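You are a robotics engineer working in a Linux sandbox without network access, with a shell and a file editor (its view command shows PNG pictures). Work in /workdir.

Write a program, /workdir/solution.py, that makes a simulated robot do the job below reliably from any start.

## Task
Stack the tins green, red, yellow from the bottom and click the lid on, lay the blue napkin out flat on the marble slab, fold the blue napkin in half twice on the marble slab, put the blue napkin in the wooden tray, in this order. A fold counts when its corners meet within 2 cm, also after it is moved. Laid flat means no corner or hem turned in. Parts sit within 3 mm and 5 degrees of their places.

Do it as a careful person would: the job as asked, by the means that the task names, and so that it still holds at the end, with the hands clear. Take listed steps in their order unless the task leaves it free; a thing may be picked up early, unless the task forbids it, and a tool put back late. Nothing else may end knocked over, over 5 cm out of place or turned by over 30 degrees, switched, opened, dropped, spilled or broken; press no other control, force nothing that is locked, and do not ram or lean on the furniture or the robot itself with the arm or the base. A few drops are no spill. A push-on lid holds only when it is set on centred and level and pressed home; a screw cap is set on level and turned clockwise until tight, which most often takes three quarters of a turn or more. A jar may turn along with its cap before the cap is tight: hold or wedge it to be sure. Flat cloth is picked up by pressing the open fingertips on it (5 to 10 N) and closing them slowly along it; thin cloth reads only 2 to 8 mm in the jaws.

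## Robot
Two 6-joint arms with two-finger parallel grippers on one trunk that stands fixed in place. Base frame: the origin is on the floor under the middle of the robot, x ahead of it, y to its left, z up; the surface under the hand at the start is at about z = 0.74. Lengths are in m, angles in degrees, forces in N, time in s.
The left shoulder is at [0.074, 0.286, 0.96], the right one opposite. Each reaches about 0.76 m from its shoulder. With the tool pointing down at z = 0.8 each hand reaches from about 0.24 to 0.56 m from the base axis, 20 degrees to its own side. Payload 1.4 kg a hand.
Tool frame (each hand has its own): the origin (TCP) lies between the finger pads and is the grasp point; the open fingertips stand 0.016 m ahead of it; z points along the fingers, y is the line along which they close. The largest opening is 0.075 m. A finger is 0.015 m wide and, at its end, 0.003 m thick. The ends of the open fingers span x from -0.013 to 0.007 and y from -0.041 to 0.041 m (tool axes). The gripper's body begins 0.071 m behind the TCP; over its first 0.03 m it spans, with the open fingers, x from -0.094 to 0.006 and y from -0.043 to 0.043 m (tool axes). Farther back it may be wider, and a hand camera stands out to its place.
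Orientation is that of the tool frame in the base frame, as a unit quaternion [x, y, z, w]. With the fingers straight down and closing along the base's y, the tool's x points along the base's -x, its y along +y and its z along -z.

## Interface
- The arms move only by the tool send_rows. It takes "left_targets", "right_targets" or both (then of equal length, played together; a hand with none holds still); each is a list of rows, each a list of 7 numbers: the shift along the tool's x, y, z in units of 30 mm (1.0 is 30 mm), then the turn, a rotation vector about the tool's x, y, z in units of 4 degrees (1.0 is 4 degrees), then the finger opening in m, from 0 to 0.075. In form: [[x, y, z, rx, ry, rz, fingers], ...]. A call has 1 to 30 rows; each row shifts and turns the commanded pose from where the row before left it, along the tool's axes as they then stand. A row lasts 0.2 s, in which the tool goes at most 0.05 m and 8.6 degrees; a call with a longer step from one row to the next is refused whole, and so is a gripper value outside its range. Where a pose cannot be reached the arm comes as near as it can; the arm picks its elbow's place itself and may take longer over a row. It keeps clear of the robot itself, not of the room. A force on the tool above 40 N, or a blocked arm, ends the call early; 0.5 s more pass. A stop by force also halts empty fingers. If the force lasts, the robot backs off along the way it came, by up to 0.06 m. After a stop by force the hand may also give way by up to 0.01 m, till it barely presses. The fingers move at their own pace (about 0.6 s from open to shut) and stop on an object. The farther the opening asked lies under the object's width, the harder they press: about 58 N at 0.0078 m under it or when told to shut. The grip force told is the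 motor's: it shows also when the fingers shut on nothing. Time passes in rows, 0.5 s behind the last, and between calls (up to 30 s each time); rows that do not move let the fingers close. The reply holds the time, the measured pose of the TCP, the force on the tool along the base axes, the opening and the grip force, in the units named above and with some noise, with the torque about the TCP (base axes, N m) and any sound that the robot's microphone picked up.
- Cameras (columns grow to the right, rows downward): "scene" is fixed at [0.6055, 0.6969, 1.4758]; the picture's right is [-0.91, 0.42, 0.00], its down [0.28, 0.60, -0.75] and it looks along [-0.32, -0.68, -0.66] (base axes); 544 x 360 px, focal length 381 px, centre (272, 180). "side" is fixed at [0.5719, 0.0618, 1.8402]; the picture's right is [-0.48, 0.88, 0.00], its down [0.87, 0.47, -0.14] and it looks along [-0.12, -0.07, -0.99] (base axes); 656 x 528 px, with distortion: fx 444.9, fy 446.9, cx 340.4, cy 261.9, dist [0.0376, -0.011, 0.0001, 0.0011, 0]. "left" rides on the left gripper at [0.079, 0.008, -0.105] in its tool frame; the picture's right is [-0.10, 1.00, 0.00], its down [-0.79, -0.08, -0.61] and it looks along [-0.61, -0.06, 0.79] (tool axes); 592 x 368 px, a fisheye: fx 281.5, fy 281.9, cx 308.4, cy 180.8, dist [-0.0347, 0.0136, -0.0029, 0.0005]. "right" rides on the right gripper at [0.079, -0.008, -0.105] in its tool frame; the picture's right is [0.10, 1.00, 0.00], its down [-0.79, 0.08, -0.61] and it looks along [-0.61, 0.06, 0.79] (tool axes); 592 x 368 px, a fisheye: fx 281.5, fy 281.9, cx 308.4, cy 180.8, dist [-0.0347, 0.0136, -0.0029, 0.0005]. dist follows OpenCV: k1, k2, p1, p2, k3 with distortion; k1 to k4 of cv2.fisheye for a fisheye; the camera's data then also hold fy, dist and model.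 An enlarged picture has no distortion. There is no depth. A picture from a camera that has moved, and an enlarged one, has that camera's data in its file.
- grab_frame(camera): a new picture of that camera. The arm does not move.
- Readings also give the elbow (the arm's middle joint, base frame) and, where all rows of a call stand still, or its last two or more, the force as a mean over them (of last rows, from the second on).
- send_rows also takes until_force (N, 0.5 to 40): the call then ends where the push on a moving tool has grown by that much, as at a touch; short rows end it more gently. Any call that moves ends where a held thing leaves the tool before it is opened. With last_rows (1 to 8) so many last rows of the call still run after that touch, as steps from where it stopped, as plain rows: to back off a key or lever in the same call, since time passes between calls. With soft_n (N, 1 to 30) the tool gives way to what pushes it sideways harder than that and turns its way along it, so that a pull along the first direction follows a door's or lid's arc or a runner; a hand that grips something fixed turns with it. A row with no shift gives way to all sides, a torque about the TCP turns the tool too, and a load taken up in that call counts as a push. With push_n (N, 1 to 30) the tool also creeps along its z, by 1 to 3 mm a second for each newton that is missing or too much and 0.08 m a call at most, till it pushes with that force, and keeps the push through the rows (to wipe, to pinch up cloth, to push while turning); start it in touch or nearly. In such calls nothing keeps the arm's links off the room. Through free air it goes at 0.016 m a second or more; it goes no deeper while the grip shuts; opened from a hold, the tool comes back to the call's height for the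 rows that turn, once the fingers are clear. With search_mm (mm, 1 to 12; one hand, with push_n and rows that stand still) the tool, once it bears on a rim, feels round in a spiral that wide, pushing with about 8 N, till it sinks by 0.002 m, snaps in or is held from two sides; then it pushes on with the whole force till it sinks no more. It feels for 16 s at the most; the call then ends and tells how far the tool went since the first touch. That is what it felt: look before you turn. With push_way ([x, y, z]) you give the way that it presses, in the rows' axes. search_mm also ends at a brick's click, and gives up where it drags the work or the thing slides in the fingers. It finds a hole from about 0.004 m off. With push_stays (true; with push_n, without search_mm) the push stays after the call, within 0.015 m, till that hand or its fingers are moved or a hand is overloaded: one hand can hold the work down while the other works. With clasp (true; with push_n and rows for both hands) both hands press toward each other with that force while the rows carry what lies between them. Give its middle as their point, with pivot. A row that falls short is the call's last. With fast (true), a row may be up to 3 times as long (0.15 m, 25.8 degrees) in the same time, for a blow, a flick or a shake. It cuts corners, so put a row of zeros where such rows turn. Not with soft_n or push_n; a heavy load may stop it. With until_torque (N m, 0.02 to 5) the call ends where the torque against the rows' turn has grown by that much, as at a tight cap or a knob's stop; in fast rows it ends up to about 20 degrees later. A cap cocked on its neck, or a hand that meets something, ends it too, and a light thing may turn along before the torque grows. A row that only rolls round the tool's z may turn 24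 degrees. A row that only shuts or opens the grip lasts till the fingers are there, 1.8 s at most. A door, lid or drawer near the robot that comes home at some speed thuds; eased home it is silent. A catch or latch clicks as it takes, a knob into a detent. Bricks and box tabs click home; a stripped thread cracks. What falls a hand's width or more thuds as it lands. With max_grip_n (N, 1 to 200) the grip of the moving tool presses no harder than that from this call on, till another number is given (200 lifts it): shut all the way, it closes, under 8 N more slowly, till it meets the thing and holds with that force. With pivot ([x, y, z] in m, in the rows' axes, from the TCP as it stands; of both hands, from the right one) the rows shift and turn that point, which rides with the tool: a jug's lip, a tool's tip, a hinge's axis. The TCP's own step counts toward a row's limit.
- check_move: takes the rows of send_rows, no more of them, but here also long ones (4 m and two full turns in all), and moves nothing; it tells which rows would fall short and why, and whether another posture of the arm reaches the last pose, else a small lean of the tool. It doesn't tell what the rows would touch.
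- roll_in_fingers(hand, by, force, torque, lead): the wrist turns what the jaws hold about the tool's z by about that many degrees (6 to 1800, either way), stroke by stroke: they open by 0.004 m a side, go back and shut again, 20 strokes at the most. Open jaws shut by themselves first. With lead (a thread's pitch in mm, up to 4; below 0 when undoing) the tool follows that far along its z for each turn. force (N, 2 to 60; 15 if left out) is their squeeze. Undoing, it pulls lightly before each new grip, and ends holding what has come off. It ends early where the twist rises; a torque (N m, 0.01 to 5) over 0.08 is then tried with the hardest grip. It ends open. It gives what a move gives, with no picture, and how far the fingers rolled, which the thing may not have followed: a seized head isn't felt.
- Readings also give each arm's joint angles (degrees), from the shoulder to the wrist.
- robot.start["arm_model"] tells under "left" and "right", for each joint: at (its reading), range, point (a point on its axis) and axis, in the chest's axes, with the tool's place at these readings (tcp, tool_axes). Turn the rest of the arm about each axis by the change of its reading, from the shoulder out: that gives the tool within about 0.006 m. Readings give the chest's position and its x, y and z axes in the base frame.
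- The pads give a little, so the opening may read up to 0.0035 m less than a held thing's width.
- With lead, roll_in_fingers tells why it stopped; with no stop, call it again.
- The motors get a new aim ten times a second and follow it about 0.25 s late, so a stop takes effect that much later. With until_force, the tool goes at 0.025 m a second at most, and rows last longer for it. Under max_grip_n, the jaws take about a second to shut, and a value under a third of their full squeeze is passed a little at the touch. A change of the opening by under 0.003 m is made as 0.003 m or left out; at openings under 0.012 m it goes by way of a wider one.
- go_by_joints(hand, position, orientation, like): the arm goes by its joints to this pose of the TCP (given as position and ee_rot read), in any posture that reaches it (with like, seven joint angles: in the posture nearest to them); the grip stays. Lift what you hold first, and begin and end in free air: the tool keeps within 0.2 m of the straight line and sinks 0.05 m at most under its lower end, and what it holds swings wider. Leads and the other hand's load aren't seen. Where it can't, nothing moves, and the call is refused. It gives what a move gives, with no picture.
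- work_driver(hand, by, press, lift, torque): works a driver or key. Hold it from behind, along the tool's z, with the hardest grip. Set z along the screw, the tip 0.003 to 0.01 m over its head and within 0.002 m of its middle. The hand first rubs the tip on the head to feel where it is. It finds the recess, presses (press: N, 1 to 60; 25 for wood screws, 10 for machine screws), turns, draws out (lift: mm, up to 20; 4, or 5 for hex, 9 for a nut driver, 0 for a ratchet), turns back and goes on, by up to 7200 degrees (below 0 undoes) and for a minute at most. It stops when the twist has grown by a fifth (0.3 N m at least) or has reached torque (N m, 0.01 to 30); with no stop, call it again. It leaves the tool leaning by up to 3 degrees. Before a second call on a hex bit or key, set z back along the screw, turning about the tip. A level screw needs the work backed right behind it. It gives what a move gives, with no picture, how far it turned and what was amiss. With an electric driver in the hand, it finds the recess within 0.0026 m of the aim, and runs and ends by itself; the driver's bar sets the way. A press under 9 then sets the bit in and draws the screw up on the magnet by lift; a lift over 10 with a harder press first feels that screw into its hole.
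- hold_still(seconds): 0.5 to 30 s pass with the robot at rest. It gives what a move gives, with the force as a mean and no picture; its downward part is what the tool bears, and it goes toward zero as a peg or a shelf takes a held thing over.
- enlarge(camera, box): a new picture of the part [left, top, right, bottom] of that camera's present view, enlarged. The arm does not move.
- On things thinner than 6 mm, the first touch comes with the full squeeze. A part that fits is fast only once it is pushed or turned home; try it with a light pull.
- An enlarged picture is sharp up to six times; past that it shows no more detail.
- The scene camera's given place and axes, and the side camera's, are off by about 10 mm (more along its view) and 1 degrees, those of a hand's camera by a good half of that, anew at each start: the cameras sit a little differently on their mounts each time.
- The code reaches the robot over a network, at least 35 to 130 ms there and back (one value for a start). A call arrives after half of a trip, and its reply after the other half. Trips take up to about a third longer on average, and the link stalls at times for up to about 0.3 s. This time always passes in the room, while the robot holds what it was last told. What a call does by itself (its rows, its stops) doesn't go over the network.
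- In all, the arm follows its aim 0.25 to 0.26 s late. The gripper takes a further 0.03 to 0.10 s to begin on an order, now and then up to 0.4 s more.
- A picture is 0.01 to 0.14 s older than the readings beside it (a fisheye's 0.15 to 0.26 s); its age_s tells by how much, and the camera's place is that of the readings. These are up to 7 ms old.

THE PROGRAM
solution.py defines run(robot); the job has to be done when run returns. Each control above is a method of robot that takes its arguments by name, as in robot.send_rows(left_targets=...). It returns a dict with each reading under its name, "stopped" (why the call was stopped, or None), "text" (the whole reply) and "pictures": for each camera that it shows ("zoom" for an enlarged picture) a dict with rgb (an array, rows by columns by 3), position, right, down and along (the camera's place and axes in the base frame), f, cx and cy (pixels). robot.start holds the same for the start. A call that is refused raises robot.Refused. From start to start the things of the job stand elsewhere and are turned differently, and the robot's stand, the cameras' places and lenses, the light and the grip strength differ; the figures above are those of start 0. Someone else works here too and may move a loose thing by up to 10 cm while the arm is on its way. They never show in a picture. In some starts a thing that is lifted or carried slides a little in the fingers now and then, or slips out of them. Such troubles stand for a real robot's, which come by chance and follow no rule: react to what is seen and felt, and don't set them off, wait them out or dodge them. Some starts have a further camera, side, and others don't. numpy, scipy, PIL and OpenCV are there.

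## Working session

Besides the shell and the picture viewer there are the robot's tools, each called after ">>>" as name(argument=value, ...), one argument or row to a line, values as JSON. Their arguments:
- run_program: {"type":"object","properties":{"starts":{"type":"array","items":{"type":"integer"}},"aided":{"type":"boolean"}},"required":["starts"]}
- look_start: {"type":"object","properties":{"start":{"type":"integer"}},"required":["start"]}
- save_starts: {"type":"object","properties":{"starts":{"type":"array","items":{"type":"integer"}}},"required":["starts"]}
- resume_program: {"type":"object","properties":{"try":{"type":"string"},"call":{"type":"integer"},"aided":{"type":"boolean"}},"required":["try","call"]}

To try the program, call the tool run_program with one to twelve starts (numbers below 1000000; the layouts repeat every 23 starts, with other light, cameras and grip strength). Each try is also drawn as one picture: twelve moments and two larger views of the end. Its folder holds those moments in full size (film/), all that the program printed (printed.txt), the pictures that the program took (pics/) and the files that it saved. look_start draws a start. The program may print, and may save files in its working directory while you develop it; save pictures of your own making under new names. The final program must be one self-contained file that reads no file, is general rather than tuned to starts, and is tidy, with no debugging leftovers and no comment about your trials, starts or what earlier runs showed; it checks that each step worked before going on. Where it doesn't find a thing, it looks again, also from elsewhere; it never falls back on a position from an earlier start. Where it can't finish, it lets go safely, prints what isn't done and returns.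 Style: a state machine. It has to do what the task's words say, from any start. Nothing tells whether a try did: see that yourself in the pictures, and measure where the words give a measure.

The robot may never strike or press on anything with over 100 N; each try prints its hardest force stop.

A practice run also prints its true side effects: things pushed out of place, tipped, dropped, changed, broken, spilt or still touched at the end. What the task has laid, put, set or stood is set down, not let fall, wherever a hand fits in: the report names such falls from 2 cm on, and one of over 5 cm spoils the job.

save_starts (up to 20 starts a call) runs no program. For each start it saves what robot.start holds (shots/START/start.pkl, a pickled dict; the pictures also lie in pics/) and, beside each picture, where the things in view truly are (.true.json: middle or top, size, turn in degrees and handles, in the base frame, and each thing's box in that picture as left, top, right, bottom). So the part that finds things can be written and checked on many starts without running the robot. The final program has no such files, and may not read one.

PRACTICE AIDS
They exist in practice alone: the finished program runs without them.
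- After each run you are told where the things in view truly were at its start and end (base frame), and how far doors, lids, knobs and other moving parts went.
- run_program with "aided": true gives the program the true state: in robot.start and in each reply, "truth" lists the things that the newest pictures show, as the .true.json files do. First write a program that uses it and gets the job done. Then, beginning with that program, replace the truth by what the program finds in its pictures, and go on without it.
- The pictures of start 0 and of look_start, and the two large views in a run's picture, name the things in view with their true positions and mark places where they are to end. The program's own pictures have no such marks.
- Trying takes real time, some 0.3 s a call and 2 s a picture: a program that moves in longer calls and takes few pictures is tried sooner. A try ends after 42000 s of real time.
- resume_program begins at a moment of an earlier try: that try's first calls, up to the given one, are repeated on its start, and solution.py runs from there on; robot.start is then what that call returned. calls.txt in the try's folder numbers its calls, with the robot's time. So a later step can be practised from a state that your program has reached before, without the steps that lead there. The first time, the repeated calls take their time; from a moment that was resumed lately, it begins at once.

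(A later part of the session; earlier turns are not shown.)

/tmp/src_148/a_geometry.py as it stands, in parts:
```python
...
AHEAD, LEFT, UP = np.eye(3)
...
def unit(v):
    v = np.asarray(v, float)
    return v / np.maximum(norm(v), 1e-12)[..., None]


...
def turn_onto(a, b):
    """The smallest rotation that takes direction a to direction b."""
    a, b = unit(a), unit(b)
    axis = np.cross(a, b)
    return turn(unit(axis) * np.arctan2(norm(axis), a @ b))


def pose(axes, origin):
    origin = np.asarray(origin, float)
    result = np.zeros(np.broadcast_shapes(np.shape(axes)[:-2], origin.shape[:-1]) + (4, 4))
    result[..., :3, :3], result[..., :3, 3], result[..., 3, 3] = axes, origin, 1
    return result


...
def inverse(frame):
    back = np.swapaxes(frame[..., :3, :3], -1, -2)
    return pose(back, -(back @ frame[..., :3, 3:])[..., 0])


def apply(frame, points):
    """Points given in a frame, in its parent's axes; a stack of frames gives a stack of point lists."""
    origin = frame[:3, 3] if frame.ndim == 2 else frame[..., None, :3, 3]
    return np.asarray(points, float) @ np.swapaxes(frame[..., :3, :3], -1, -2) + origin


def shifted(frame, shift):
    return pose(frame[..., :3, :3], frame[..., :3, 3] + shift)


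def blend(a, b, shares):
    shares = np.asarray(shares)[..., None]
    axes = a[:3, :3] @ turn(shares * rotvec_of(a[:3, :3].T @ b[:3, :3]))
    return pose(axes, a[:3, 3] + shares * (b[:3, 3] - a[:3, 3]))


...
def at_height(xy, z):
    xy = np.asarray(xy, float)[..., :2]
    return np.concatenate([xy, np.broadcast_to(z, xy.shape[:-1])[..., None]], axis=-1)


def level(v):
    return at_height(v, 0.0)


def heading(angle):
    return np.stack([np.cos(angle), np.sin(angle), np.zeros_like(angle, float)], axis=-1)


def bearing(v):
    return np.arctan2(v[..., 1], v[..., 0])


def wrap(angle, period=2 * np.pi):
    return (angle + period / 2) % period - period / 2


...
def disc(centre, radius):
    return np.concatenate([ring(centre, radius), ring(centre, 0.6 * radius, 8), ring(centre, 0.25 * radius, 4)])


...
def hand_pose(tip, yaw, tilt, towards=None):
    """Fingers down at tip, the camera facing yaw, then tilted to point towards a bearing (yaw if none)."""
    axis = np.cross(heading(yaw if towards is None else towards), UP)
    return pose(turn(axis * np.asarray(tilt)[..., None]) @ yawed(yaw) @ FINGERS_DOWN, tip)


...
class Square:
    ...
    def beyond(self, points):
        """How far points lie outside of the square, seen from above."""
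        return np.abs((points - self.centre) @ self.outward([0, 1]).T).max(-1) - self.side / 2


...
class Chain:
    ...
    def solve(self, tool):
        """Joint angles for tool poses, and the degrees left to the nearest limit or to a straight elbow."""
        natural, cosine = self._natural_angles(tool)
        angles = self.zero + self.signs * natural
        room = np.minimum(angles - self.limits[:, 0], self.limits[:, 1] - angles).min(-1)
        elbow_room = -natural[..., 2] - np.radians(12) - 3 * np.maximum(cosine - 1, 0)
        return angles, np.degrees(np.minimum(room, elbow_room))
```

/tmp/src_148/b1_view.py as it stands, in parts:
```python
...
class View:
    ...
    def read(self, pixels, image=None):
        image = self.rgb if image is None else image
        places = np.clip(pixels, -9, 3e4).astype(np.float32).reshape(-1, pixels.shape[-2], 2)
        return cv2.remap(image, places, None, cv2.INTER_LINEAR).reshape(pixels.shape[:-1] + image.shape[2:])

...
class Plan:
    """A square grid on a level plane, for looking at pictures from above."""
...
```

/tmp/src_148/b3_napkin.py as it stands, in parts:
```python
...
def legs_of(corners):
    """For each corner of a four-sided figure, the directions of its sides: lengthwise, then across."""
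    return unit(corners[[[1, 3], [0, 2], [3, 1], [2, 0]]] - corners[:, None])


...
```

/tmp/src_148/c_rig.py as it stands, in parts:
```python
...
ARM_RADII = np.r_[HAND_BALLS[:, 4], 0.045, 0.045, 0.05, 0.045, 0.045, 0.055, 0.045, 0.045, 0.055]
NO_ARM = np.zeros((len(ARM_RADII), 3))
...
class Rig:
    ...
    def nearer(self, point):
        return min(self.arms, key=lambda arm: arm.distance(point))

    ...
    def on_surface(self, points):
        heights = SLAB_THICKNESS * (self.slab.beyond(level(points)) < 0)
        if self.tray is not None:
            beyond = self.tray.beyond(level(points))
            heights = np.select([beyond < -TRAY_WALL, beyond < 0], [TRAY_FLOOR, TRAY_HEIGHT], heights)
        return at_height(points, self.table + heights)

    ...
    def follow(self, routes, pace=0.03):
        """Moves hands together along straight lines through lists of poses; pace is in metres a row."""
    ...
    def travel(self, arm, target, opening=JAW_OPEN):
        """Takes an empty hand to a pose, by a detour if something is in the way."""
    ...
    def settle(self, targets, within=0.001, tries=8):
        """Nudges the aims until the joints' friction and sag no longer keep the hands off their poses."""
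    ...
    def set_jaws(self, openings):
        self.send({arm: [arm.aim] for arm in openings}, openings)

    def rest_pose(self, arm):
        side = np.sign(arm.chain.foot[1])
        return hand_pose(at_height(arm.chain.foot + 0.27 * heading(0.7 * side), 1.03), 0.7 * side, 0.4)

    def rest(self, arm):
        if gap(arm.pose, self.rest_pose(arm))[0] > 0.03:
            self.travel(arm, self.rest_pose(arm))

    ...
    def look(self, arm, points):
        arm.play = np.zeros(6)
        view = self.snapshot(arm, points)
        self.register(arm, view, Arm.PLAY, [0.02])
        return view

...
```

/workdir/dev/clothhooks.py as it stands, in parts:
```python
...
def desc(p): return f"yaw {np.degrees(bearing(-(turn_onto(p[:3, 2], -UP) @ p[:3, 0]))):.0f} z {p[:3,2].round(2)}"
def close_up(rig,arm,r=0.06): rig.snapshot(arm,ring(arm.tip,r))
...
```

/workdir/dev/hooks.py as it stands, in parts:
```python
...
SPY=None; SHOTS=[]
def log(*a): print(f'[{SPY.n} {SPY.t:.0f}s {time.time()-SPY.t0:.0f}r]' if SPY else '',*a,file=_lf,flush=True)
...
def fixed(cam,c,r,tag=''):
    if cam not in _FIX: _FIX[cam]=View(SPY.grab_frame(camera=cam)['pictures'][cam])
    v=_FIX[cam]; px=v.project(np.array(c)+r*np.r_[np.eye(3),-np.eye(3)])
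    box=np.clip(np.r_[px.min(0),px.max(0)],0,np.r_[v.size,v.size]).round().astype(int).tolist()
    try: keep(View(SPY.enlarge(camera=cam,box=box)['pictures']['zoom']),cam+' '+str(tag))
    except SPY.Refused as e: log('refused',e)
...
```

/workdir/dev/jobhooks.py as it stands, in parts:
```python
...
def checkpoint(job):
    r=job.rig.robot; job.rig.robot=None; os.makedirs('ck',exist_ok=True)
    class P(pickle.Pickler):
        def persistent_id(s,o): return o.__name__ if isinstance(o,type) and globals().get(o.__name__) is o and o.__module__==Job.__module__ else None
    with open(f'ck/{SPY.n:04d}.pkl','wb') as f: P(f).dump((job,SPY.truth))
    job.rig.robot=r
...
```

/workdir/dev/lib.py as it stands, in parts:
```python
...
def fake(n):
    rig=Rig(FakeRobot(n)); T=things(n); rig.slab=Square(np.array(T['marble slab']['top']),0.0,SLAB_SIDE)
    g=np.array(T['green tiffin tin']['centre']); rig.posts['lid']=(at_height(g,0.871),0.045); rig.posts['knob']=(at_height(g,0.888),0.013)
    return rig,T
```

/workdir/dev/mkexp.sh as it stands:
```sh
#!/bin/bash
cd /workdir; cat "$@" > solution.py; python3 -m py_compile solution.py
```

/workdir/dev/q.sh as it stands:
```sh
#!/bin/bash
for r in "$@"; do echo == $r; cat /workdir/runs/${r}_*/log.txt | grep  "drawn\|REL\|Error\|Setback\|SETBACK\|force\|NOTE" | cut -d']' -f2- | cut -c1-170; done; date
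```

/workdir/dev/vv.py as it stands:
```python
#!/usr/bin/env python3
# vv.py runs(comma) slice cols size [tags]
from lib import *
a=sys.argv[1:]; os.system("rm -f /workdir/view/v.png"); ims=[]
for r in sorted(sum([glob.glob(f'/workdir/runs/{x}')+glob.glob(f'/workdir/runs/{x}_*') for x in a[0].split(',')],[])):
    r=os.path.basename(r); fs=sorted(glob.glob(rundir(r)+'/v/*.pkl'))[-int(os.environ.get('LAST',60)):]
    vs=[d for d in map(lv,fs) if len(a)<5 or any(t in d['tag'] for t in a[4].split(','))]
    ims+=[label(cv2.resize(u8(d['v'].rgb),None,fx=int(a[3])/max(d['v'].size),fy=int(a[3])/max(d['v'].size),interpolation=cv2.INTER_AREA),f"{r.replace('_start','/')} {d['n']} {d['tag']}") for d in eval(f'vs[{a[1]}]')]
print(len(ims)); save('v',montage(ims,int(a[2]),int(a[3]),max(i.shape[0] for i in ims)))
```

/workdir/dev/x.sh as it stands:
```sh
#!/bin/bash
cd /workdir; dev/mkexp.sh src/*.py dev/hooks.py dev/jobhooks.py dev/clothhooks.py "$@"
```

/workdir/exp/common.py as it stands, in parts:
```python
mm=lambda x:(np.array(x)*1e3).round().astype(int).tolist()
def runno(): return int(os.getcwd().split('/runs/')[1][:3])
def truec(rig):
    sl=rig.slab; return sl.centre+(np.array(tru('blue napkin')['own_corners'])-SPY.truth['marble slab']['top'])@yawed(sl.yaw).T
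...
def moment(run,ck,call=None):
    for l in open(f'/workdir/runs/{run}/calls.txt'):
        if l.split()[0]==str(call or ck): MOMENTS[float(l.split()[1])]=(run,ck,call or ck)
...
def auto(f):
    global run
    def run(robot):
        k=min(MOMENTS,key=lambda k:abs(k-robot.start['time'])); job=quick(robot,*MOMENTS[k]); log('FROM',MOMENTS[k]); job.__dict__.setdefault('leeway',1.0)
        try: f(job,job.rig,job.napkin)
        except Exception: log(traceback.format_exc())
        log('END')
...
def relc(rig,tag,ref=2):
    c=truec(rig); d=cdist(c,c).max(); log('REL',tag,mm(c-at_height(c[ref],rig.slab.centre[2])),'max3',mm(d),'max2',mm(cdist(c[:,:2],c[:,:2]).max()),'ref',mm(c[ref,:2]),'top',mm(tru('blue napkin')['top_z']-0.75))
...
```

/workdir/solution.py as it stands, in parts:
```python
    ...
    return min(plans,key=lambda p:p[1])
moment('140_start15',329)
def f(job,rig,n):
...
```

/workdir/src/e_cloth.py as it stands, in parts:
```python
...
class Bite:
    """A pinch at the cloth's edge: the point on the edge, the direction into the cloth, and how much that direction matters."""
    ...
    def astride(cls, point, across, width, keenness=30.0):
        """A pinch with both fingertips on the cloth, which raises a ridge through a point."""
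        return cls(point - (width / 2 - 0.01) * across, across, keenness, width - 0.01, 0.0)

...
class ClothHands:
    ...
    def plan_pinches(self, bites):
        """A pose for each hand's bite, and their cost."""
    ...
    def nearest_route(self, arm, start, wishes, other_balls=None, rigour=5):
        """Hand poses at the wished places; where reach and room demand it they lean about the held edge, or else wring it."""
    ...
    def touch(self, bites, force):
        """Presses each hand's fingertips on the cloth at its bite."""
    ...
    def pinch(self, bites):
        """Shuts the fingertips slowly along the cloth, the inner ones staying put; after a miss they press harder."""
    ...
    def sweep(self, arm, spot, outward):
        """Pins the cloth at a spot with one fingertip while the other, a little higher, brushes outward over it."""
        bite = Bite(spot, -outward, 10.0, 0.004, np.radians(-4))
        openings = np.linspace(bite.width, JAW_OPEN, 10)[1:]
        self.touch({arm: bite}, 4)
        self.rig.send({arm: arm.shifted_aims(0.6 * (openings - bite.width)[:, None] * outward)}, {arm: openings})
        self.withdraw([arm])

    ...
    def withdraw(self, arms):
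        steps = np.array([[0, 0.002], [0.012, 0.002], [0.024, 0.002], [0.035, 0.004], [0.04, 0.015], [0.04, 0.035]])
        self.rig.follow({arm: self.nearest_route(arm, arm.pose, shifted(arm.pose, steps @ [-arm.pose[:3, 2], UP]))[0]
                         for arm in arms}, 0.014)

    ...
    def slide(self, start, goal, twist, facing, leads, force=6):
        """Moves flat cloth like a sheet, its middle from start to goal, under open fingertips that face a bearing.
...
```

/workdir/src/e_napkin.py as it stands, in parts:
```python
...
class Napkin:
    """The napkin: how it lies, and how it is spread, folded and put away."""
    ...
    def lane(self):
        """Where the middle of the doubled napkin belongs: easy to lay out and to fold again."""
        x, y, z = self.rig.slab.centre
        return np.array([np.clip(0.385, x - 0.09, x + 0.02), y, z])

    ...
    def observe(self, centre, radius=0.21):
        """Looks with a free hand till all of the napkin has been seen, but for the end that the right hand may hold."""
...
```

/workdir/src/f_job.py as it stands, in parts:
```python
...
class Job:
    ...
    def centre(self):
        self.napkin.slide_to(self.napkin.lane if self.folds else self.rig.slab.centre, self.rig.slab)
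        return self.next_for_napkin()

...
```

View /workdir/view/v.png

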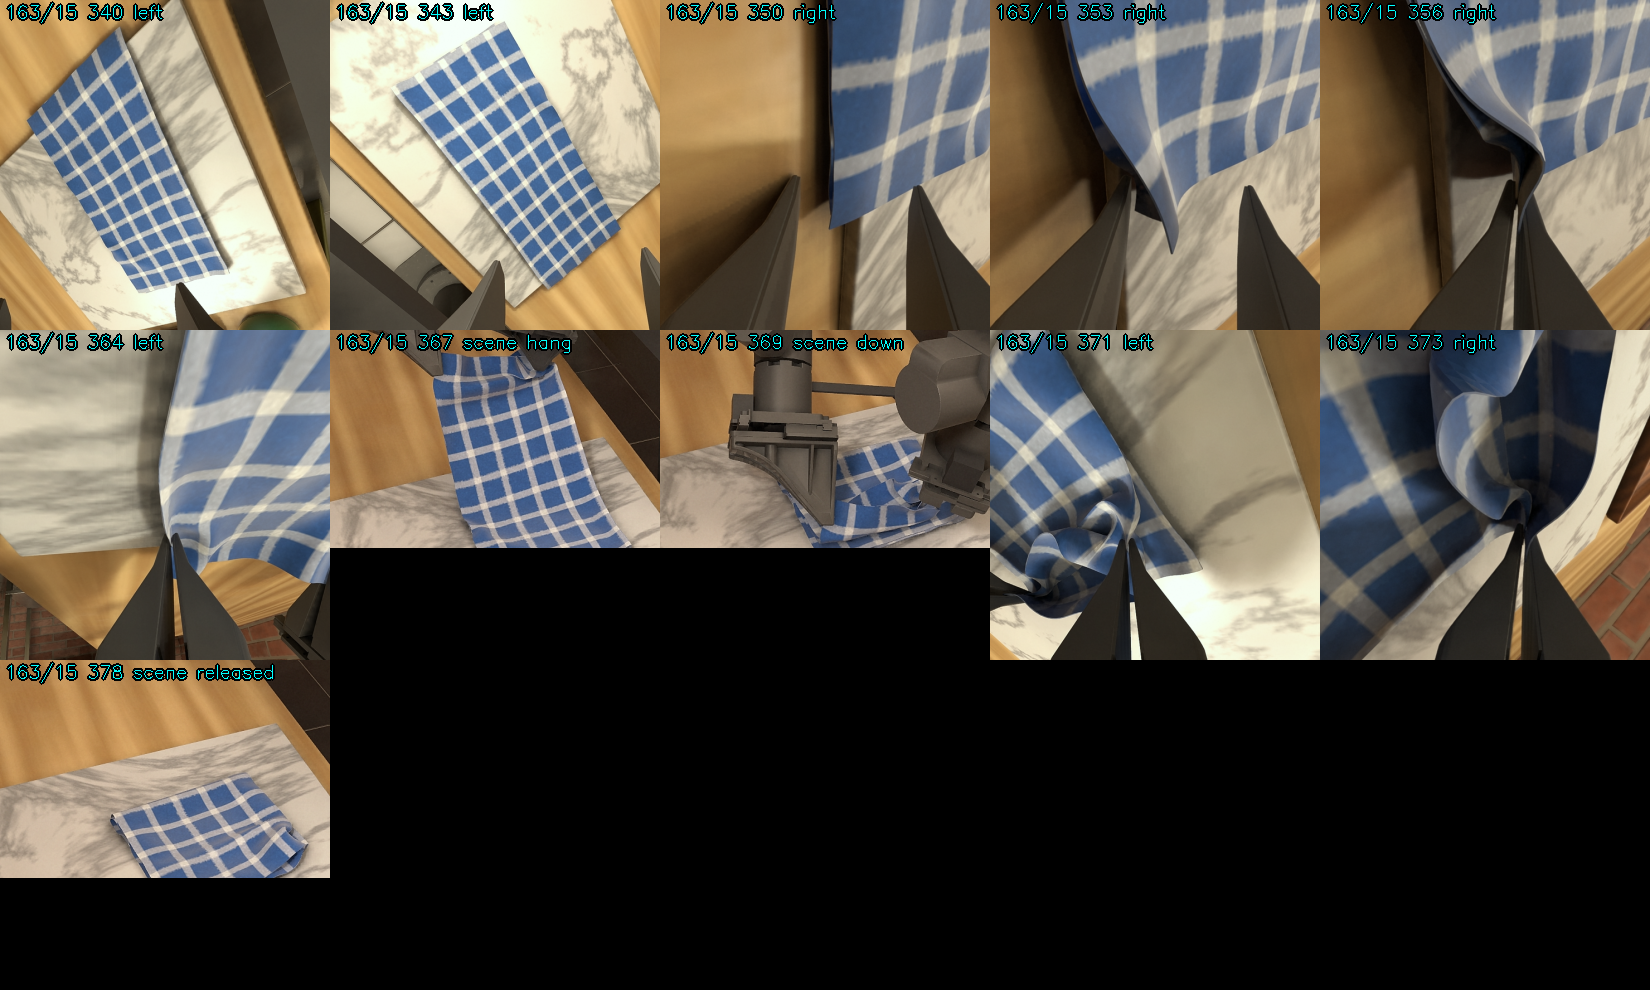

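```bash
cd /workdir && cat > exp/two.py <<'E'
def yaw_of(p): return bearing(-(turn_onto(p[:3,2],-UP)@p[:3,0]))
def two_bites(K,E,k,e,on):
    hem=unit(e-k)
    away=lambda w:(lambda poses,yaws:3*np.maximum(0.35-poses[:,:3,2]@w,0))
    return {K:Bite(k+0.022*hem,on,5.0,0.03,np.radians(5),away(hem)),E:Bite(e+0.02*on,unit(-hem+0.4*on),1.5,0.022,np.radians(6),lambda poses,yaws:3*(0.8+poses[:,2,2])**2*10+3*np.maximum(poses[:,:3,2]@hem,0))}
def two_route(h,starts,ends,pts,rigour):
    wishes={a:pose(blend(starts[a],ends[a],np.linspace(0,1,len(pts[a])+1)[1:])[:,:3,:3],pts[a]) for a in starts}; plans=[]
    for order in itertools.permutations(wishes):
        routes,total,balls={},0.0,NO_ARM
        for arm in order:
            routes[arm],cost=h.nearest_route(arm,starts[arm],wishes[arm],balls,rigour)
            total,balls=total+cost,arm.balls(arm.solve(routes[arm])[0],0.025)[:,None]
        plans.append((routes,total))
    return plans[0] if np.isfinite(plans[0][1]) else plans[1]
ARCH=np.array([[0.07,0.035],[0.2,0.08],[0.35,0.115],[0.5,0.13],[0.65,0.11],[0.8,0.07],[0.92,0.035],[1,0.012]])
def two_plan(h,K,E,starts,bites,gk,ge,on):
    hem=unit(ge-gk); z=h.rig.slab.centre[2]
    goal={K:gk+0.022*hem-0.03*on,E:ge-0.028*on-0.02*hem}; pts={}
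    for a in(K,E): p=starts[a][:3,3]; pts[a]=at_height(p+ARCH[:,:1]*(goal[a]-p),z+ARCH[:,1])
    i=bites[E].inward; back=i-2*(i@on)*on
    ends={K:hand_pose(goal[K],yaw_of(starts[K]),0.75,bearing(-on+0.5*hem)),E:hand_pose(goal[E],yaw_of(starts[E])+YE*wrap(bearing(-back)-bearing(i)),0.7,bearing(-hem-0.5*on))}
    return two_route(h,{K:starts[K],E:starts[E]},ends,pts,1)
YE=0.7
E
cat > dev/t_f2d.py <<'E'
from lib import *
exec(open('/workdir/exp/two.py').read())
mode=sys.argv[1]
for s in map(int,sys.argv[2:]):
    rig,T=fake(s); n=Napkin(rig); h=n.hands
    for a in rig.arms: a.angles=a.aim=a.solve(rig.rest_pose(a))[0]
    sl=rig.slab.centre
    if mode=='X':
        sg=1 if sl[1]>-0.03 else -1; K,E=rig.arms[::sg]; on=sg*LEFT; hem=-AHEAD; p=n.lane.copy(); p[1]=sg*np.clip(0.1,sg*sl[1]-0.07,sg*sl[1]+0.025)
    if mode=='W':
        K,E=rig.right,rig.left; on=heading(2.356); hem=heading(0.785); p=sl+np.clip([0.42,0.1,0]-sl,-0.035,0.035)*[1,1,0]
    if mode=='Y':
        K,E=rig.right,rig.left; on=heading(2.8); hem=heading(2.8-1.571); p=sl+np.clip([0.42,0.1,0]-sl,[-0.03,-0.06,0],[0.02,0.06,0])
    k,e=p-0.155*on-0.077*hem,p-0.155*on+0.077*hem
    d=lambda q:f"{np.degrees(yaw_of(q)):.0f}/{(np.array([on,hem])@q[:3,2]).round(1)}"
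    bites=two_bites(K,E,k,e,on); poses,pc=h.plan_pinches(bites)
    if np.isinf(pc): print(s,'no pinch'); continue
    r,c1=two_plan(h,K,E,poses,bites,k+0.31*on,e+0.31*on,on)
    print(s,sl[:2],round(pc,1),*map(d,poses.values()),'|',round(c1,1),*[d(r[a][-1]) for a in bites],flush=True)
E
cd dev; for m in X W Y; do echo $m; python t_f2d.py $m 0 1 4 5 7 9 15 11 13 16 17 18; done
```

```text
X
0 [ 0.46 -0.06] 4.5 1/[ 0.1 -0.4] -133/[-0.3 -0.4] | 33.2 -10/[-0.5  0.2] 180/[ 0.2 -0.3]
1 [ 0.41 -0.01] 8.1 -53/[-0.3 -0.3] 134/[-0.1 -0.2] | 26.6 -46/[-0.6  0.2] -177/[ 0.  -0.3]
4 [0.36 0.14] 7.7 53/[-0.2  0.2] 91/[ 0.5 -0.1] | 21.9 47/[-0.4  0.2] 170/[ 0.3 -0.4]
5 [0.41 0.19] 4.5 30/[ 0.1 -0.1] 83/[ 0.4 -0.1] | 23.9 36/[-0.3  0.2] 169/[ 0.3 -0.4]
7 [0.46 0.29] 2.9 30/[-0.   0.2] 106/[0.4 0. ] | 35.1 36/[-0.3  0.2] -178/[ 0.6 -0.2]
9 [ 0.36 -0.06] 4.5 1/[ 0.1 -0.4] -133/[-0.3 -0.4] | 33.6 -10/[-0.5  0.2] 179/[ 0.2 -0.2]
15 [0.41 0.29] 2.9 30/[-0.   0.2] 106/[0.4 0. ] | 35.3 36/[-0.3  0.2] -178/[ 0.6 -0.2]
11 [0.36 0.24] 3.1 30/[-0.   0.2] 98/[ 0.4 -0. ] | 26.6 36/[-0.3  0.2] 175/[ 0.4 -0.3]
13 [0.46 0.04] 7.8 -53/[-0.2 -0.2] 134/[-0.1 -0.2] | 29.9 -59/[-0.3  0.3] -179/[ 0.2 -0.3]
16 [ 0.51 -0.01] 8.3 -46/[-0.4 -0.5] 141/[-0.2 -0.3] | 36.5 -63/[-0.5  0.2] 176/[-0.  -0.4]
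17 [ 0.51 -0.11] 6.4 31/[-0.1 -0.3] -148/[-0.2 -0.4] | 154.4 31/[-0.5  0.2] 55/[ 0.5 -0.6]
18 [0.36 0.04] 6.8 -46/[-0.1 -0.2] 141/[-0.1 -0.3] | 34.5 -39/[-0.6  0.2] 175/[ 0.2 -0.2]
W
0 [ 0.46 -0.06] 1.5 43/[0.1 0.6] -50/[-0.6 -0.2] | 22.9 66/[-0.   0.4] -121/[-0.1 -0.6]
1 [ 0.41 -0.01] 0.8 43/[0.1 0.6] -57/[-0.5 -0.2] | 25.2 66/[-0.   0.4] -118/[-0.2 -0.5]
4 [0.36 0.14] 4.8 43/[0.1 0.6] -65/[-0.5 -0.3] | 33.4 80/[0.1 0.4] -108/[-0.1 -0.6]
5 [0.41 0.19] 2.8 43/[0.1 0.6] -65/[-0.5 -0.3] | 34.5 66/[-0.   0.4] -109/[-0.1 -0.5]
7 [0.46 0.29] 2.8 43/[0.1 0.6] -65/[-0.5 -0.3] | 40.3 67/[0.1 0.7] -93/[ 0.1 -0.4]
9 [ 0.36 -0.06] 2.8 43/[0.1 0.6] -57/[-0.5 -0.2] | 29.2 63/[0.1 0.3] -130/[-0.1 -0.6]
15 [0.41 0.29] 2.8 43/[0.1 0.6] -65/[-0.5 -0.3] | 37.9 67/[0.1 0.7] -93/[-0.1 -0.4]
11 [0.36 0.24] 4.8 43/[0.1 0.6] -65/[-0.5 -0.3] | 39.2 80/[0.1 0.5] -93/[-0.2 -0.4]
13 [0.46 0.04] 0.8 43/[0.1 0.6] -65/[-0.5 -0.3] | 29.6 66/[-0.   0.4] -108/[-0.1 -0.6]
16 [ 0.51 -0.01] 2.0 43/[0.1 0.6] -35/[-0.6  0. ] | 17.9 47/[-0.4  0.4] -106/[-0.1 -0.5]
17 no pinch
18 [0.36 0.04] 2.8 43/[0.1 0.6] -65/[-0.5 -0.3] | 31.9 80/[0.1 0.4] -108/[-0.1 -0.6]
Y
0 [ 0.46 -0.06] 0.8 69/[0.1 0.6] -39/[-0.5 -0.3] | 25.9 80/[-0.4  0.3] -125/[ 0.3 -0.5]
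1 [ 0.41 -0.01] 0.8 69/[0.1 0.6] -39/[-0.5 -0.3] | 29.0 69/[-0.2  0.3] -105/[ 0.3 -0.6]
4 [0.36 0.14] 1.3 69/[0.1 0.6] -10/[-0.5  0. ] | 23.5 76/[0.1 0.3] -85/[-0.3 -0.5]
5 [0.41 0.19] 0.8 69/[0.1 0.6] -39/[-0.5 -0.3] | 21.2 70/[-0.2  0.4] -113/[-0.  -0.6]
7 [0.46 0.29] 2.9 54/[-0.1  0.6] -40/[-0.4 -0.3] | 27.6 66/[-0.3  0.5] -96/[ 0.3 -0.4]
9 [ 0.36 -0.06] 1.3 69/[0.1 0.6] -10/[-0.5  0. ] | 30.7 76/[0.1 0.3] -108/[ 0.4 -0.6]
15 [0.41 0.29] 1.7 54/[-0.1  0.6] -40/[-0.4 -0.3] | 25.3 78/[-0.2  0.5] -98/[ 0.  -0.5]
11 [0.36 0.24] 1.3 69/[0.1 0.6] -10/[-0.5  0. ] | 21.6 76/[0.1 0.4] -85/[-0.3 -0.5]
13 [0.46 0.04] 0.8 69/[0.1 0.6] -39/[-0.5 -0.3] | 27.6 82/[-0.3  0.4] -125/[ 0.3 -0.4]
16 [ 0.51 -0.01] 1.2 61/[-0.   0.6] -32/[-0.5 -0.2] | 28.9 59/[-0.6  0.2] -123/[ 0.3 -0.5]
17 [ 0.51 -0.11] 2.2 69/[0.1 0.6] -24/[-0.6 -0.2] | 36.2 64/[-0.4  0.2] -122/[ 0.4 -0.6]
18 [0.36 0.04] 1.3 69/[0.1 0.6] -10/[-0.5  0. ] | 24.6 76/[0.1 0.3] -96/[ 0.1 -0.6]
```

```bash
cd /workdir && sed -i 's/bite = Bite(spot, -outward, 10.0, 0.004, np.radians(-4))/bite = Bite(spot, -outward, 10.0, 0.004, np.radians(-2))/' src/e_cloth.py && cat > exp/k.py <<'E'
moment('162_start15',342)
def f(job,rig,n):
    r=runno(); h=n.hands; c=n.cloth.corners; sl=rig.slab.centre; E,K=rig.arms
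    on=unit(c[0]+c[3]-c[1]-c[2]); hem=unit(c[3]-c[0])
    bites=two_bites(K,E,c[1],c[2],on); h.pinch(bites)
    R,cost=two_plan(h,K,E,{a:a.pose for a in bites},bites,c[0],c[3],on); log('NOTE',cost,[desc(R[a][-1]) for a in R])
    def shot(t): fixed('scene',c[0]+0.05*hem-0.05*on,0.11,t); relc(rig,t)
    rig.follow(R,0.02); shot('down')
    for a in bites: close_up(rig,a,0.08)
    h.holders=[]; rig.set_jaws(dict.fromkeys(bites,0.02)); out={K:on,E:unit(on+hem)}
    rig.follow({a:h.nearest_route(a,a.pose,shifted(a.pose,np.array([[0.02,0.0],[0.04,0.002],[0.04,0.04]])@[out[a],UP]))[0] for a in bites},0.012)
    for a in bites: rig.rest(a)
    shot('released')
    for k,o in((c[0],unit(on-0.4*hem)),(c[3],unit(on+hem))):
        a=rig.nearer(k); h.sweep(a,k-0.055*o,o); rig.rest(a); shot('swept')
auto(f)
E
dev/x.sh exp/common.py exp/two.py exp/k.py
```

```text
(no output)
```

>>> resume_program(
  try="162_start15",
  call=342,
  aided=true,
)

```text
start 15: the program ran to its end; ended at 483 s after 1 calls; force stops 0; side effects: none; picture: runs/164_start15/film.png
truly, at the start (base frame, m): green tiffin tin middle [0.295, 0.54, 0.763], turned -90.0 degrees; red tiffin tin middle [0.307, 0.056, 0.763], turned -113.0 degrees; yellow tiffin tin middle [0.277, 0.66, 0.763], turned 119.0 degrees; tiffin lid middle [0.272, -0.083, 0.754], turned 131.0 degrees; blue napkin middle [0.556, 0.024, 0.76], its own corners [[0.559, 0.053, 0.741], [0.631, -0.002, 0.742], [0.59, 0.061, 0.778], [0.464, 0.024, 0.741]], 21% lying open; marble slab top [0.41, 0.29, 0.75], turned -90.0 degrees; lunch tray top [0.468, 0.6, 0.745], turned -89.0 degrees; wooden tray middle [0.468, 0.6, 0.751], turned -89.0 degrees
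truly, at the end (base frame, m): green tiffin tin middle [0.295, 0.54, 0.763], turned -90.0 degrees; red tiffin tin middle [0.295, 0.541, 0.803], turned -43.0 degrees; yellow tiffin tin middle [0.295, 0.542, 0.843], turned 121.0 degrees; tiffin lid middle [0.295, 0.542, 0.874], turned -148.0 degrees; blue napkin middle [0.401, 0.206, 0.752], its own corners [[0.563, 0.141, 0.751], [0.559, 0.135, 0.751], [0.25, 0.124, 0.753], [0.251, 0.13, 0.752]], 49% lying open; marble slab top [0.41, 0.29, 0.75], turned -90.0 degrees; lunch tray top [0.468, 0.6, 0.745], turned -89.0 degrees; wooden tray middle [0.468, 0.6, 0.751], turned -89.0 degrees
```

```bash
cd /workdir/dev && ./q.sh 164; python vv.py 164 0:99 3 400
```

```text
== 164
   drawn [('right', 74.5, [-285, -632, 276], 'yaw -39 z [ 0.29 -0.25 -0.93]'), ('left', 74.9, [-266, 188, 280], 'yaw 40 z [ 0.3   0.24 -0.92]')]
    raise Setback("the napkin cannot be reached there")
<run_path>.Setback: the napkin cannot be reached there
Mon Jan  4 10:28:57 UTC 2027
0Traceback (most recent call last):
  File "/workdir/dev/vv.py", line 9, in <module>
    print(len(ims)); save('v',montage(ims,int(a[2]),int(a[3]),max(i.shape[0] for i in ims)))
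                                                              ~~~^^^^^^^^^^^^^^^^^^^^^^^^^
ValueError: max() iterable argument is empty
```

View /workdir/view/v.png

```text
The path /workdir/view/v.png does not exist. Please provide a valid path.
```

```bash
cd /workdir && python - <<'E'
s=open('exp/k.py').read()
s=s.replace("moment('162_start15',342)","moment('140_start15',329)").replace("    on=unit(c[0]","    p=sl+[0.0,-0.06,0]; h.slide(c.mean(0),p,2.8-1.5*np.pi,0.0,[0]); n.observe(p,0.2); checkpoint(job); log('NOTE ck',SPY.n); relc(rig,'turned'); c=n.cloth.corners; log('NOTE',mm(c))\n    on=unit(c[0]")
open('exp/k.py','w').write(s)
E
dev/x.sh exp/common.py exp/two.py exp/k.py
```

```text
(no output)
```

>>> resume_program(
  try="140_start15",
  call=329,
  aided=true,
)

```text
start 15: the program ran to its end; ended at 552 s after 53 calls; force stops 0; side effects: none; picture: runs/165_start15/film.png
truly, at the start (base frame, m): green tiffin tin middle [0.295, 0.54, 0.763], turned -90.0 degrees; red tiffin tin middle [0.307, 0.056, 0.763], turned -113.0 degrees; yellow tiffin tin middle [0.277, 0.66, 0.763], turned 119.0 degrees; tiffin lid middle [0.272, -0.083, 0.754], turned 131.0 degrees; blue napkin middle [0.556, 0.024, 0.76], its own corners [[0.559, 0.053, 0.741], [0.631, -0.002, 0.742], [0.59, 0.061, 0.778], [0.464, 0.024, 0.741]], 21% lying open; marble slab top [0.41, 0.29, 0.75], turned -90.0 degrees; lunch tray top [0.468, 0.6, 0.745], turned -89.0 degrees; wooden tray middle [0.468, 0.6, 0.751], turned -89.0 degrees
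truly, at the end (base frame, m): green tiffin tin middle [0.295, 0.54, 0.763], turned -90.0 degrees; red tiffin tin middle [0.295, 0.541, 0.803], turned -43.0 degrees; yellow tiffin tin middle [0.295, 0.542, 0.843], turned 121.0 degrees; tiffin lid middle [0.295, 0.542, 0.874], turned -148.0 degrees; blue napkin middle [0.328, 0.272, 0.753], its own corners [[0.3, 0.212, 0.761], [0.284, 0.214, 0.762], [0.24, 0.211, 0.753], [0.243, 0.216, 0.752]], 24% lying open; marble slab top [0.41, 0.29, 0.75], turned -90.0 degrees; lunch tray top [0.468, 0.6, 0.745], turned -89.0 degrees; wooden tray middle [0.468, 0.6, 0.751], turned -89.0 degrees
```

```bash
cd /workdir/dev && ./q.sh 165; python vv.py 165 0:99 4 400
```

```text
== 165
 NOTE ck 340
 REL turned [[300, -91, 1], [295, -95, 1], [0, 0, 3], [3, 5, 2]] max3 314 max2 313 ref [245, 212] top 12
 NOTE [[244, 212, 750], [542, 115, 750], [586, 262, 750], [288, 364, 750]]
   drawn [('right', 2.8, [-21, 13, 6], 'yaw 55 z [ 0.29  0.58 -0.76]'), ('left', 2.1, [-3, -16, 5], 'yaw -37 z [ 0.34 -0.38 -0.86]')]
 NOTE 29.144458648190103 ['yaw 78 z [ 0.37  0.35 -0.86]', 'yaw -97 z [-0.18 -0.42 -0.89]']
 REL down [[50, 12, 14], [46, 4, 18], [0, 0, 3], [2, 4, 2]] max3 53 max2 51 ref [234, 215] top 28
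 REL released [[62, 0, 12], [46, 1, 13], [0, 0, 3], [3, 4, 2]] max3 63 max2 62 ref [229, 224] top 31
 REL swept [[61, 1, 11], [44, 2, 12], [0, 0, 3], [3, 4, 2]] max3 62 max2 61 ref [237, 220] top 31
 REL swept [[60, 1, 11], [44, 3, 12], [0, 0, 3], [3, 5, 2]] max3 61 max2 60 ref [241, 213] top 20
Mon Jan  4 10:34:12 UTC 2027
7
```

View /workdir/view/v.png

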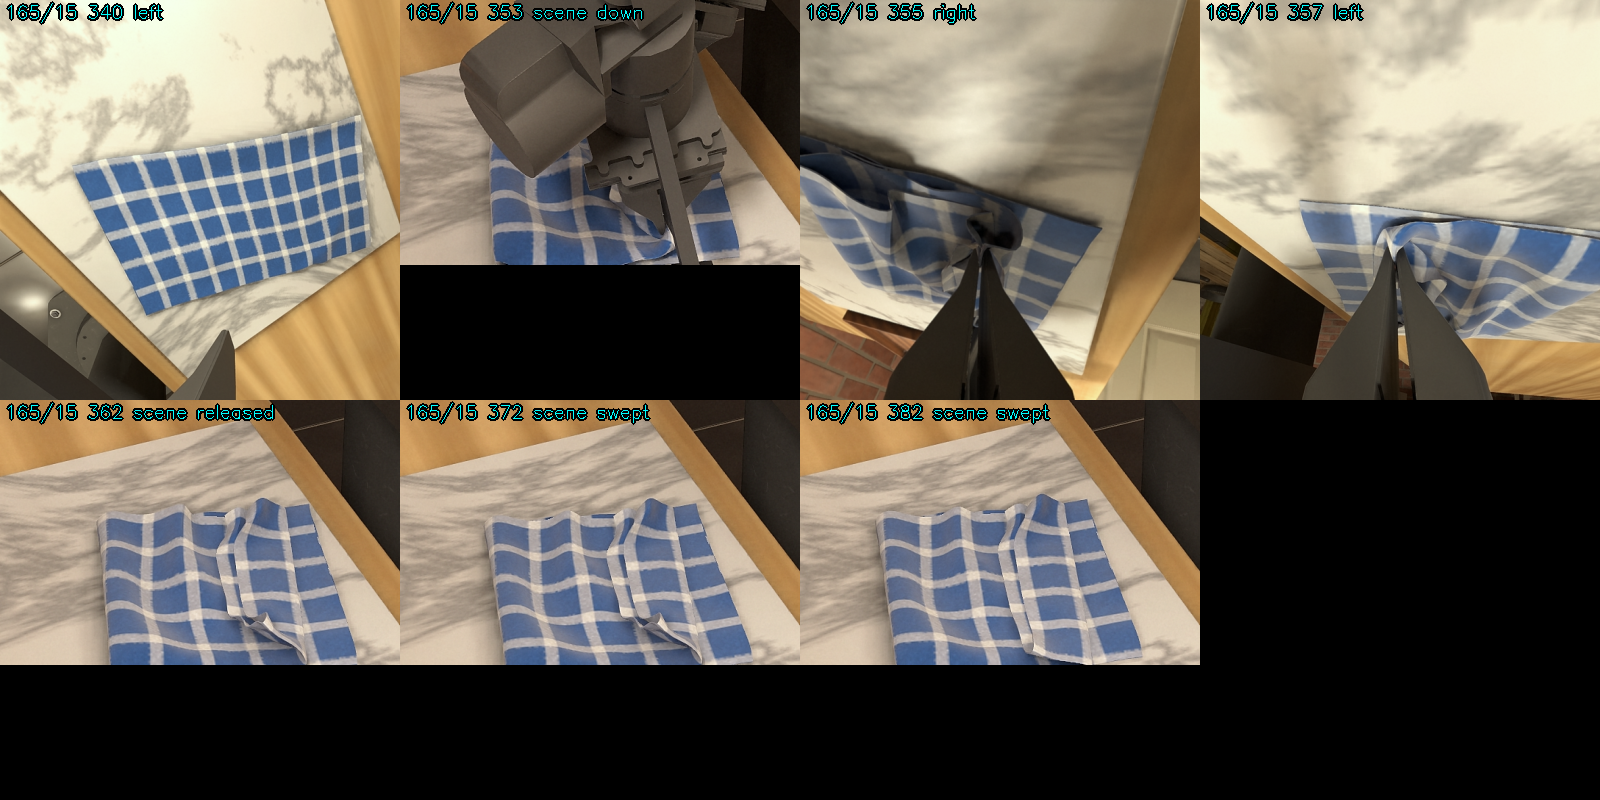

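```bash
cd /workdir && cat > exp/k.py <<'E'
moment('165_start15',340,362)
def f(job,rig,n):
    r=runno(); h=n.hands; c=n.cloth.corners; a=rig.left
    on=unit(c[0]+c[3]-c[1]-c[2]); hem=unit(c[3]-c[0])
    def shot(t): fixed('scene',c[0]+0.06*hem-0.03*on,0.1,t); relc(rig,t)
    shot('start')
    for s in (0.015,0.08,0.14):
        k=at_height(truec(rig)[2],0.75); h.sweep(a,k-0.08*on+s*hem,on); rig.rest(a); shot('swept')
    k=at_height(truec(rig)[1],0.75); h.sweep(a,k-0.05*on+0.012*hem,on); rig.rest(a); shot('swept')
    k=at_height(truec(rig)[1],0.75); h.touch({a:Bite.astride(k-0.012*on+0.008*hem,on,0.014)},10); h.withdraw([a]); rig.rest(a); shot('pressed')
auto(f)
E
dev/x.sh exp/common.py exp/two.py exp/k.py
```

```text
(no output)
```

>>> resume_program(
  try="165_start15",
  call=362,
  aided=true,
)

```text
start 15: the program ran to its end; ended at 573 s after 34 calls; force stops 0; side effects: lunch napkin is still touched; picture: runs/166_start15/film.png
truly, at the start (base frame, m): green tiffin tin middle [0.295, 0.54, 0.763], turned -90.0 degrees; red tiffin tin middle [0.307, 0.056, 0.763], turned -113.0 degrees; yellow tiffin tin middle [0.277, 0.66, 0.763], turned 119.0 degrees; tiffin lid middle [0.272, -0.083, 0.754], turned 131.0 degrees; blue napkin middle [0.556, 0.024, 0.76], its own corners [[0.559, 0.053, 0.741], [0.631, -0.002, 0.742], [0.59, 0.061, 0.778], [0.464, 0.024, 0.741]], 21% lying open; marble slab top [0.41, 0.29, 0.75], turned -90.0 degrees; lunch tray top [0.468, 0.6, 0.745], turned -89.0 degrees; wooden tray middle [0.468, 0.6, 0.751], turned -89.0 degrees
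truly, at the end (base frame, m): green tiffin tin middle [0.295, 0.54, 0.763], turned -90.0 degrees; red tiffin tin middle [0.295, 0.541, 0.803], turned -43.0 degrees; yellow tiffin tin middle [0.295, 0.542, 0.843], turned 121.0 degrees; tiffin lid middle [0.295, 0.542, 0.874], turned -148.0 degrees; blue napkin middle [0.286, 0.287, 0.753], its own corners [[0.195, 0.241, 0.758], [0.194, 0.244, 0.754], [0.204, 0.224, 0.748], [0.206, 0.229, 0.747]], 26% lying open; marble slab top [0.41, 0.29, 0.75], turned -90.0 degrees; lunch tray top [0.468, 0.6, 0.745], turned -89.0 degrees; wooden tray middle [0.468, 0.6, 0.751], turned -89.0 degrees
```

```bash
cd /workdir/dev && ./q.sh 166; python vv.py 166 0:99 3 420
```

```text
== 166
 REL start [[62, 0, 12], [46, 1, 13], [0, 0, 3], [3, 4, 2]] max3 63 max2 62 ref [229, 224] top 31
 REL swept [[53, -1, 10], [46, 1, 18], [0, 0, 1], [3, 4, 1]] max3 54 max2 53 ref [214, 227] top 31
 REL swept [[-6, 19, 12], [-10, 20, 3], [0, 0, -3], [2, 5, -4]] max3 25 max2 22 ref [205, 230] top 20
 REL swept [[-7, 18, 4], [-8, 22, -1], [0, 0, -8], [3, 4, -9]] max3 24 max2 23 ref [193, 238] top 15
 or 'out of reach'}")
<run_path>.Setback: the arm was stopped: out of reach
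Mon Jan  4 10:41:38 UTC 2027
4
```

View /workdir/view/v.png

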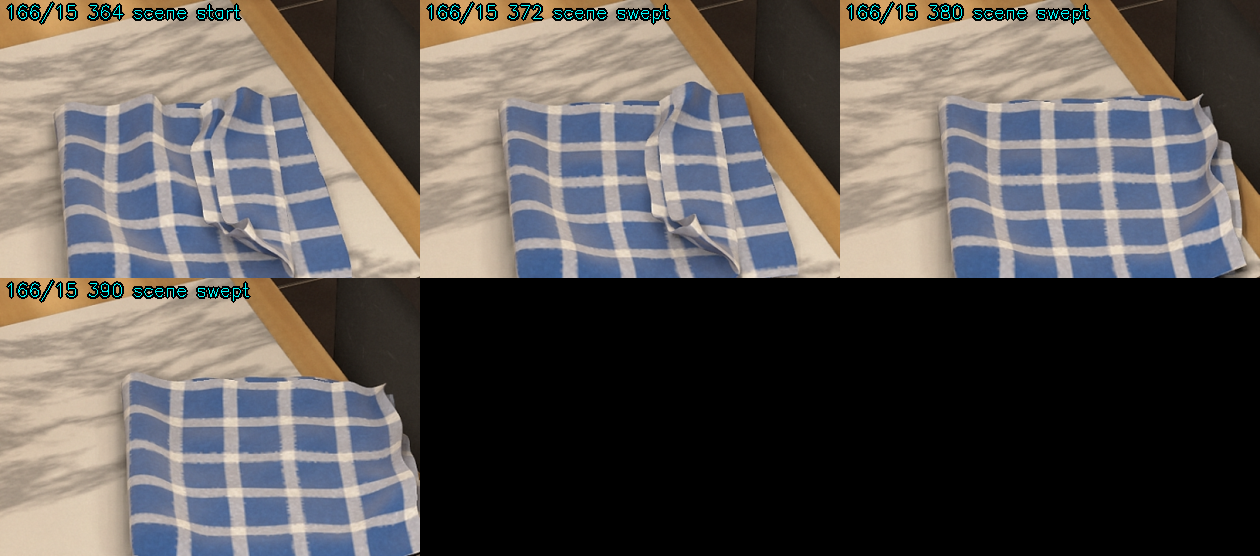

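```bash
cd /workdir && cat >> exp/two.py <<'E'
def _ground(self,centre,reach):
    plan=Plan(centre,reach,0.001); p=self.rig.on_surface(plan.points)
    p[...,2]=np.maximum(p[...,2],self.rig.slab.centre[2]-np.maximum(self.rig.slab.beyond(p)-0.02,0)/3); plan.points=p; return plan
Napkin.ground=_ground
def scoop_poses(rig,edge,inward,w=0.04,bite=0.02,lam=1.08):
    R=hand_pose(edge,bearing(inward)-np.pi/2,lam,bearing(inward)); n=R[:3,1]*np.sign(R[2,1]); ov=rig.slab.beyond(edge)
    pts=at_height(edge,rig.table)+np.array([[-0.02,0.05],[-0.012,0.012],[-0.012,0.003],[ov-0.004,0.002],[ov-0.004,0.014],[bite,0.015]])@[inward,UP]
    return pose(R[:3,:3],pts+w/2*n)
def scoop(h,arm,edge,inward):
    rig=h.rig; P=scoop_poses(rig,edge,inward); st=lambda i:log('NOTE',mm(arm.tip-P[i,:3,3]),arm.force)
    rig.travel(arm,P[0],0.04); st(0); rig.follow({arm:P[1:3]},0.015); rig.settle({arm:P[2]},0.0015,2); st(2); close_up(rig,arm,0.06)
    rig.follow({arm:P[3:4]},0.005); st(3); close_up(rig,arm,0.06)
    rig.follow({arm:P[4:]},0.005); st(5); close_up(rig,arm,0.06); h.holders.append(arm); rig.set_jaws({arm:0.0}); close_up(rig,arm,0.06)
    log('NOTE in hand',mm(apply(inverse(arm.pose),truec(rig))))
E
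cat > dev/t_sc.py <<'E'
from lib import *
exec(open('/workdir/exp/two.py').read())
for s in (0,1,4,5,7,9,15,11,13,16,17,18):
    rig,T=fake(s); n=Napkin(rig); a=rig.right; sl=rig.slab.centre
    P=scoop_poses(rig,np.array([n.lane[0]+0.058,sl[1]-0.2,0.75]),LEFT); q,room=a.solve(P); b=a.balls(q,0.04)
    print(s,sl[:2],room.min().round(),((b[...,2]-ARM_RADII-0.74).min(0)*1e3).round())
E
cd dev; python t_sc.py; cd ..
cat > exp/k.py <<'E'
moment('163_start15',343)
def f(job,rig,n):
    r=runno(); h=n.hands; c=n.cloth.corners; sl=rig.slab.centre; L,R=rig.arms
    G=legs_of(c); rig.rest(L)
    scoop(h,R,c[1]+0.02*G[1][0],G[1][1])
    b=Bite(c[0]+0.034*G[0][1],unit([1,0.3]@G[0]),5.0,0.022,np.radians(6)); h.pinch({L:b})
    def shot(t,y=0,z=0): fixed('scene',c.mean(0)+[0,y,z],0.15,t); relc(rig,t,1)
    off={R:np.array([0.02,0.02]),L:(L.tip-c[0])@np.linalg.pinv(G[0])}
    base={R:c[1]+[0.02,0.0]@G[1],L:c[0]+[off[L][0],0.0]@G[0]}
    ends={R:hand_pose(base[R],0,0.2,np.pi/2),L:hand_pose(base[L],0,0.5,-0.7)}
    W,cost=two_route(h,{a:a.pose for a in rig.arms},ends,{a:base[a]+np.linspace(0.25,1,4)[:,None]*(0.16-off[a][1])*UP for a in rig.arms},2); log('NOTE',cost,[desc(W[a][-1]) for a in W])
    rig.follow(W,0.02); shot('hang',-0.08,0.08)
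    t=truec(rig); c2=c+level(t[:2].mean(0)-c[2])
    goal={R:c2[2]+off[R]@G[2],L:c2[3]+off[L]@G[3]}
    ends={R:hand_pose(goal[R],0,0.3,-np.pi/2),L:hand_pose(goal[L],1.2,0.6,-0.4)}
    W,cost=two_route(h,{a:a.pose for a in rig.arms},ends,{a:goal[a]+np.array([[-0.14,0.125],[-0.1,0.11],[-0.055,0.07],[-0.022,0.035],[0,0.012]])@[LEFT,UP]*(1 if a is R else 0.88) for a in rig.arms},2); log('NOTE',cost,[desc(W[a][-1]) for a in W])
    rig.follow({a:w[:3] for a,w in W.items()},0.02); rig.look(R,disc(c2[2],0.08)); relc(rig,'hover',1)
    rig.follow({a:w[3:] for a,w in W.items()},0.02); shot('down',0.0)
    for a in rig.arms: close_up(rig,a,0.08)
    h.holders=[]; rig.set_jaws(dict.fromkeys(rig.arms,0.012)); out={R:LEFT,L:unit([-1,0.6,0])}
    rig.follow({a:h.nearest_route(a,a.pose,shifted(a.pose,np.array([[0.02,0.0],[0.035,0.0],[0.035,0.04]])@[out[a],UP]))[0] for a in rig.arms},0.012)
    for a in rig.arms: rig.rest(a)
    shot('released',0.0)
auto(f)
E
dev/x.sh exp/common.py exp/two.py exp/k.py
```

```text
0 [ 0.46 -0.06] 10.0 [ -5.  32.  -2.  39.   7.  56.   7.  56.  55.  21.  37.  63. 125. 176. 221. 257. 236. 206. 165.]
1 [ 0.41 -0.01] 25.0 [ -5.  32.  -2.  39.   7.  56.   7.  56.  55.  21.  46.  63. 129. 186. 238. 280. 252. 213. 165.]
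4 [0.36 0.14] 27.0 [ -5.  32.  -2.  39.   7.  56.   7.  56.  55.  21.  83.  62. 125. 194. 257. 311. 272. 224. 165.]
5 [0.41 0.19] 29.0 [ -5.  32.  -2.  39.   7.  56.   7.  56.  55.  21.  92.  63. 120. 188. 250. 303. 267. 221. 165.]
7 [0.46 0.29] 36.0 [ -5.  32.  -2.  39.   7.  56.   7.  56.  55.  21. 104.  63. 111. 173. 230. 277. 250. 213. 165.]
9 [ 0.36 -0.06] 11.0 [ -5.  32.  -2.  39.   7.  56.   7.  56.  55.  21.  36.  63. 125. 177. 224. 261. 239. 207. 165.]
15 [0.41 0.29] 36.0 [ -5.  32.  -2.  39.   7.  56.   7.  56.  55.  22. 104.  63. 111. 173. 230. 277. 250. 212. 165.]
11 [0.36 0.24] 33.0 [ -5.  32.  -2.  39.   7.  56.   7.  56.  55.  21.  99.  62. 115. 181. 243. 295. 261. 218. 165.]
13 [0.46 0.04] 26.0 [ -5.  32.  -2.  39.   7.  56.   7.  56.  55.  21.  57.  62. 131. 193. 250. 296. 263. 219. 165.]
16 [ 0.51 -0.01] 18.0 [ -5.  32.  -2.  39.   7.  56.   7.  56.  55.  21.  48.  63. 131. 177. 219. 250. 232. 203. 165.]
17 [ 0.51 -0.11] -22.0 [ -5.  32.  -2.  39.   7.  56.   7.  56.  55.  21.  33.  64. 122. 135. 143. 141. 159. 167. 165.]
18 [0.36 0.04] 26.0 [ -5.  32.  -2.  39.   7.  56.   7.  56.  55.  21.  58.  62. 131. 195. 252. 300. 265. 220. 165.]
```

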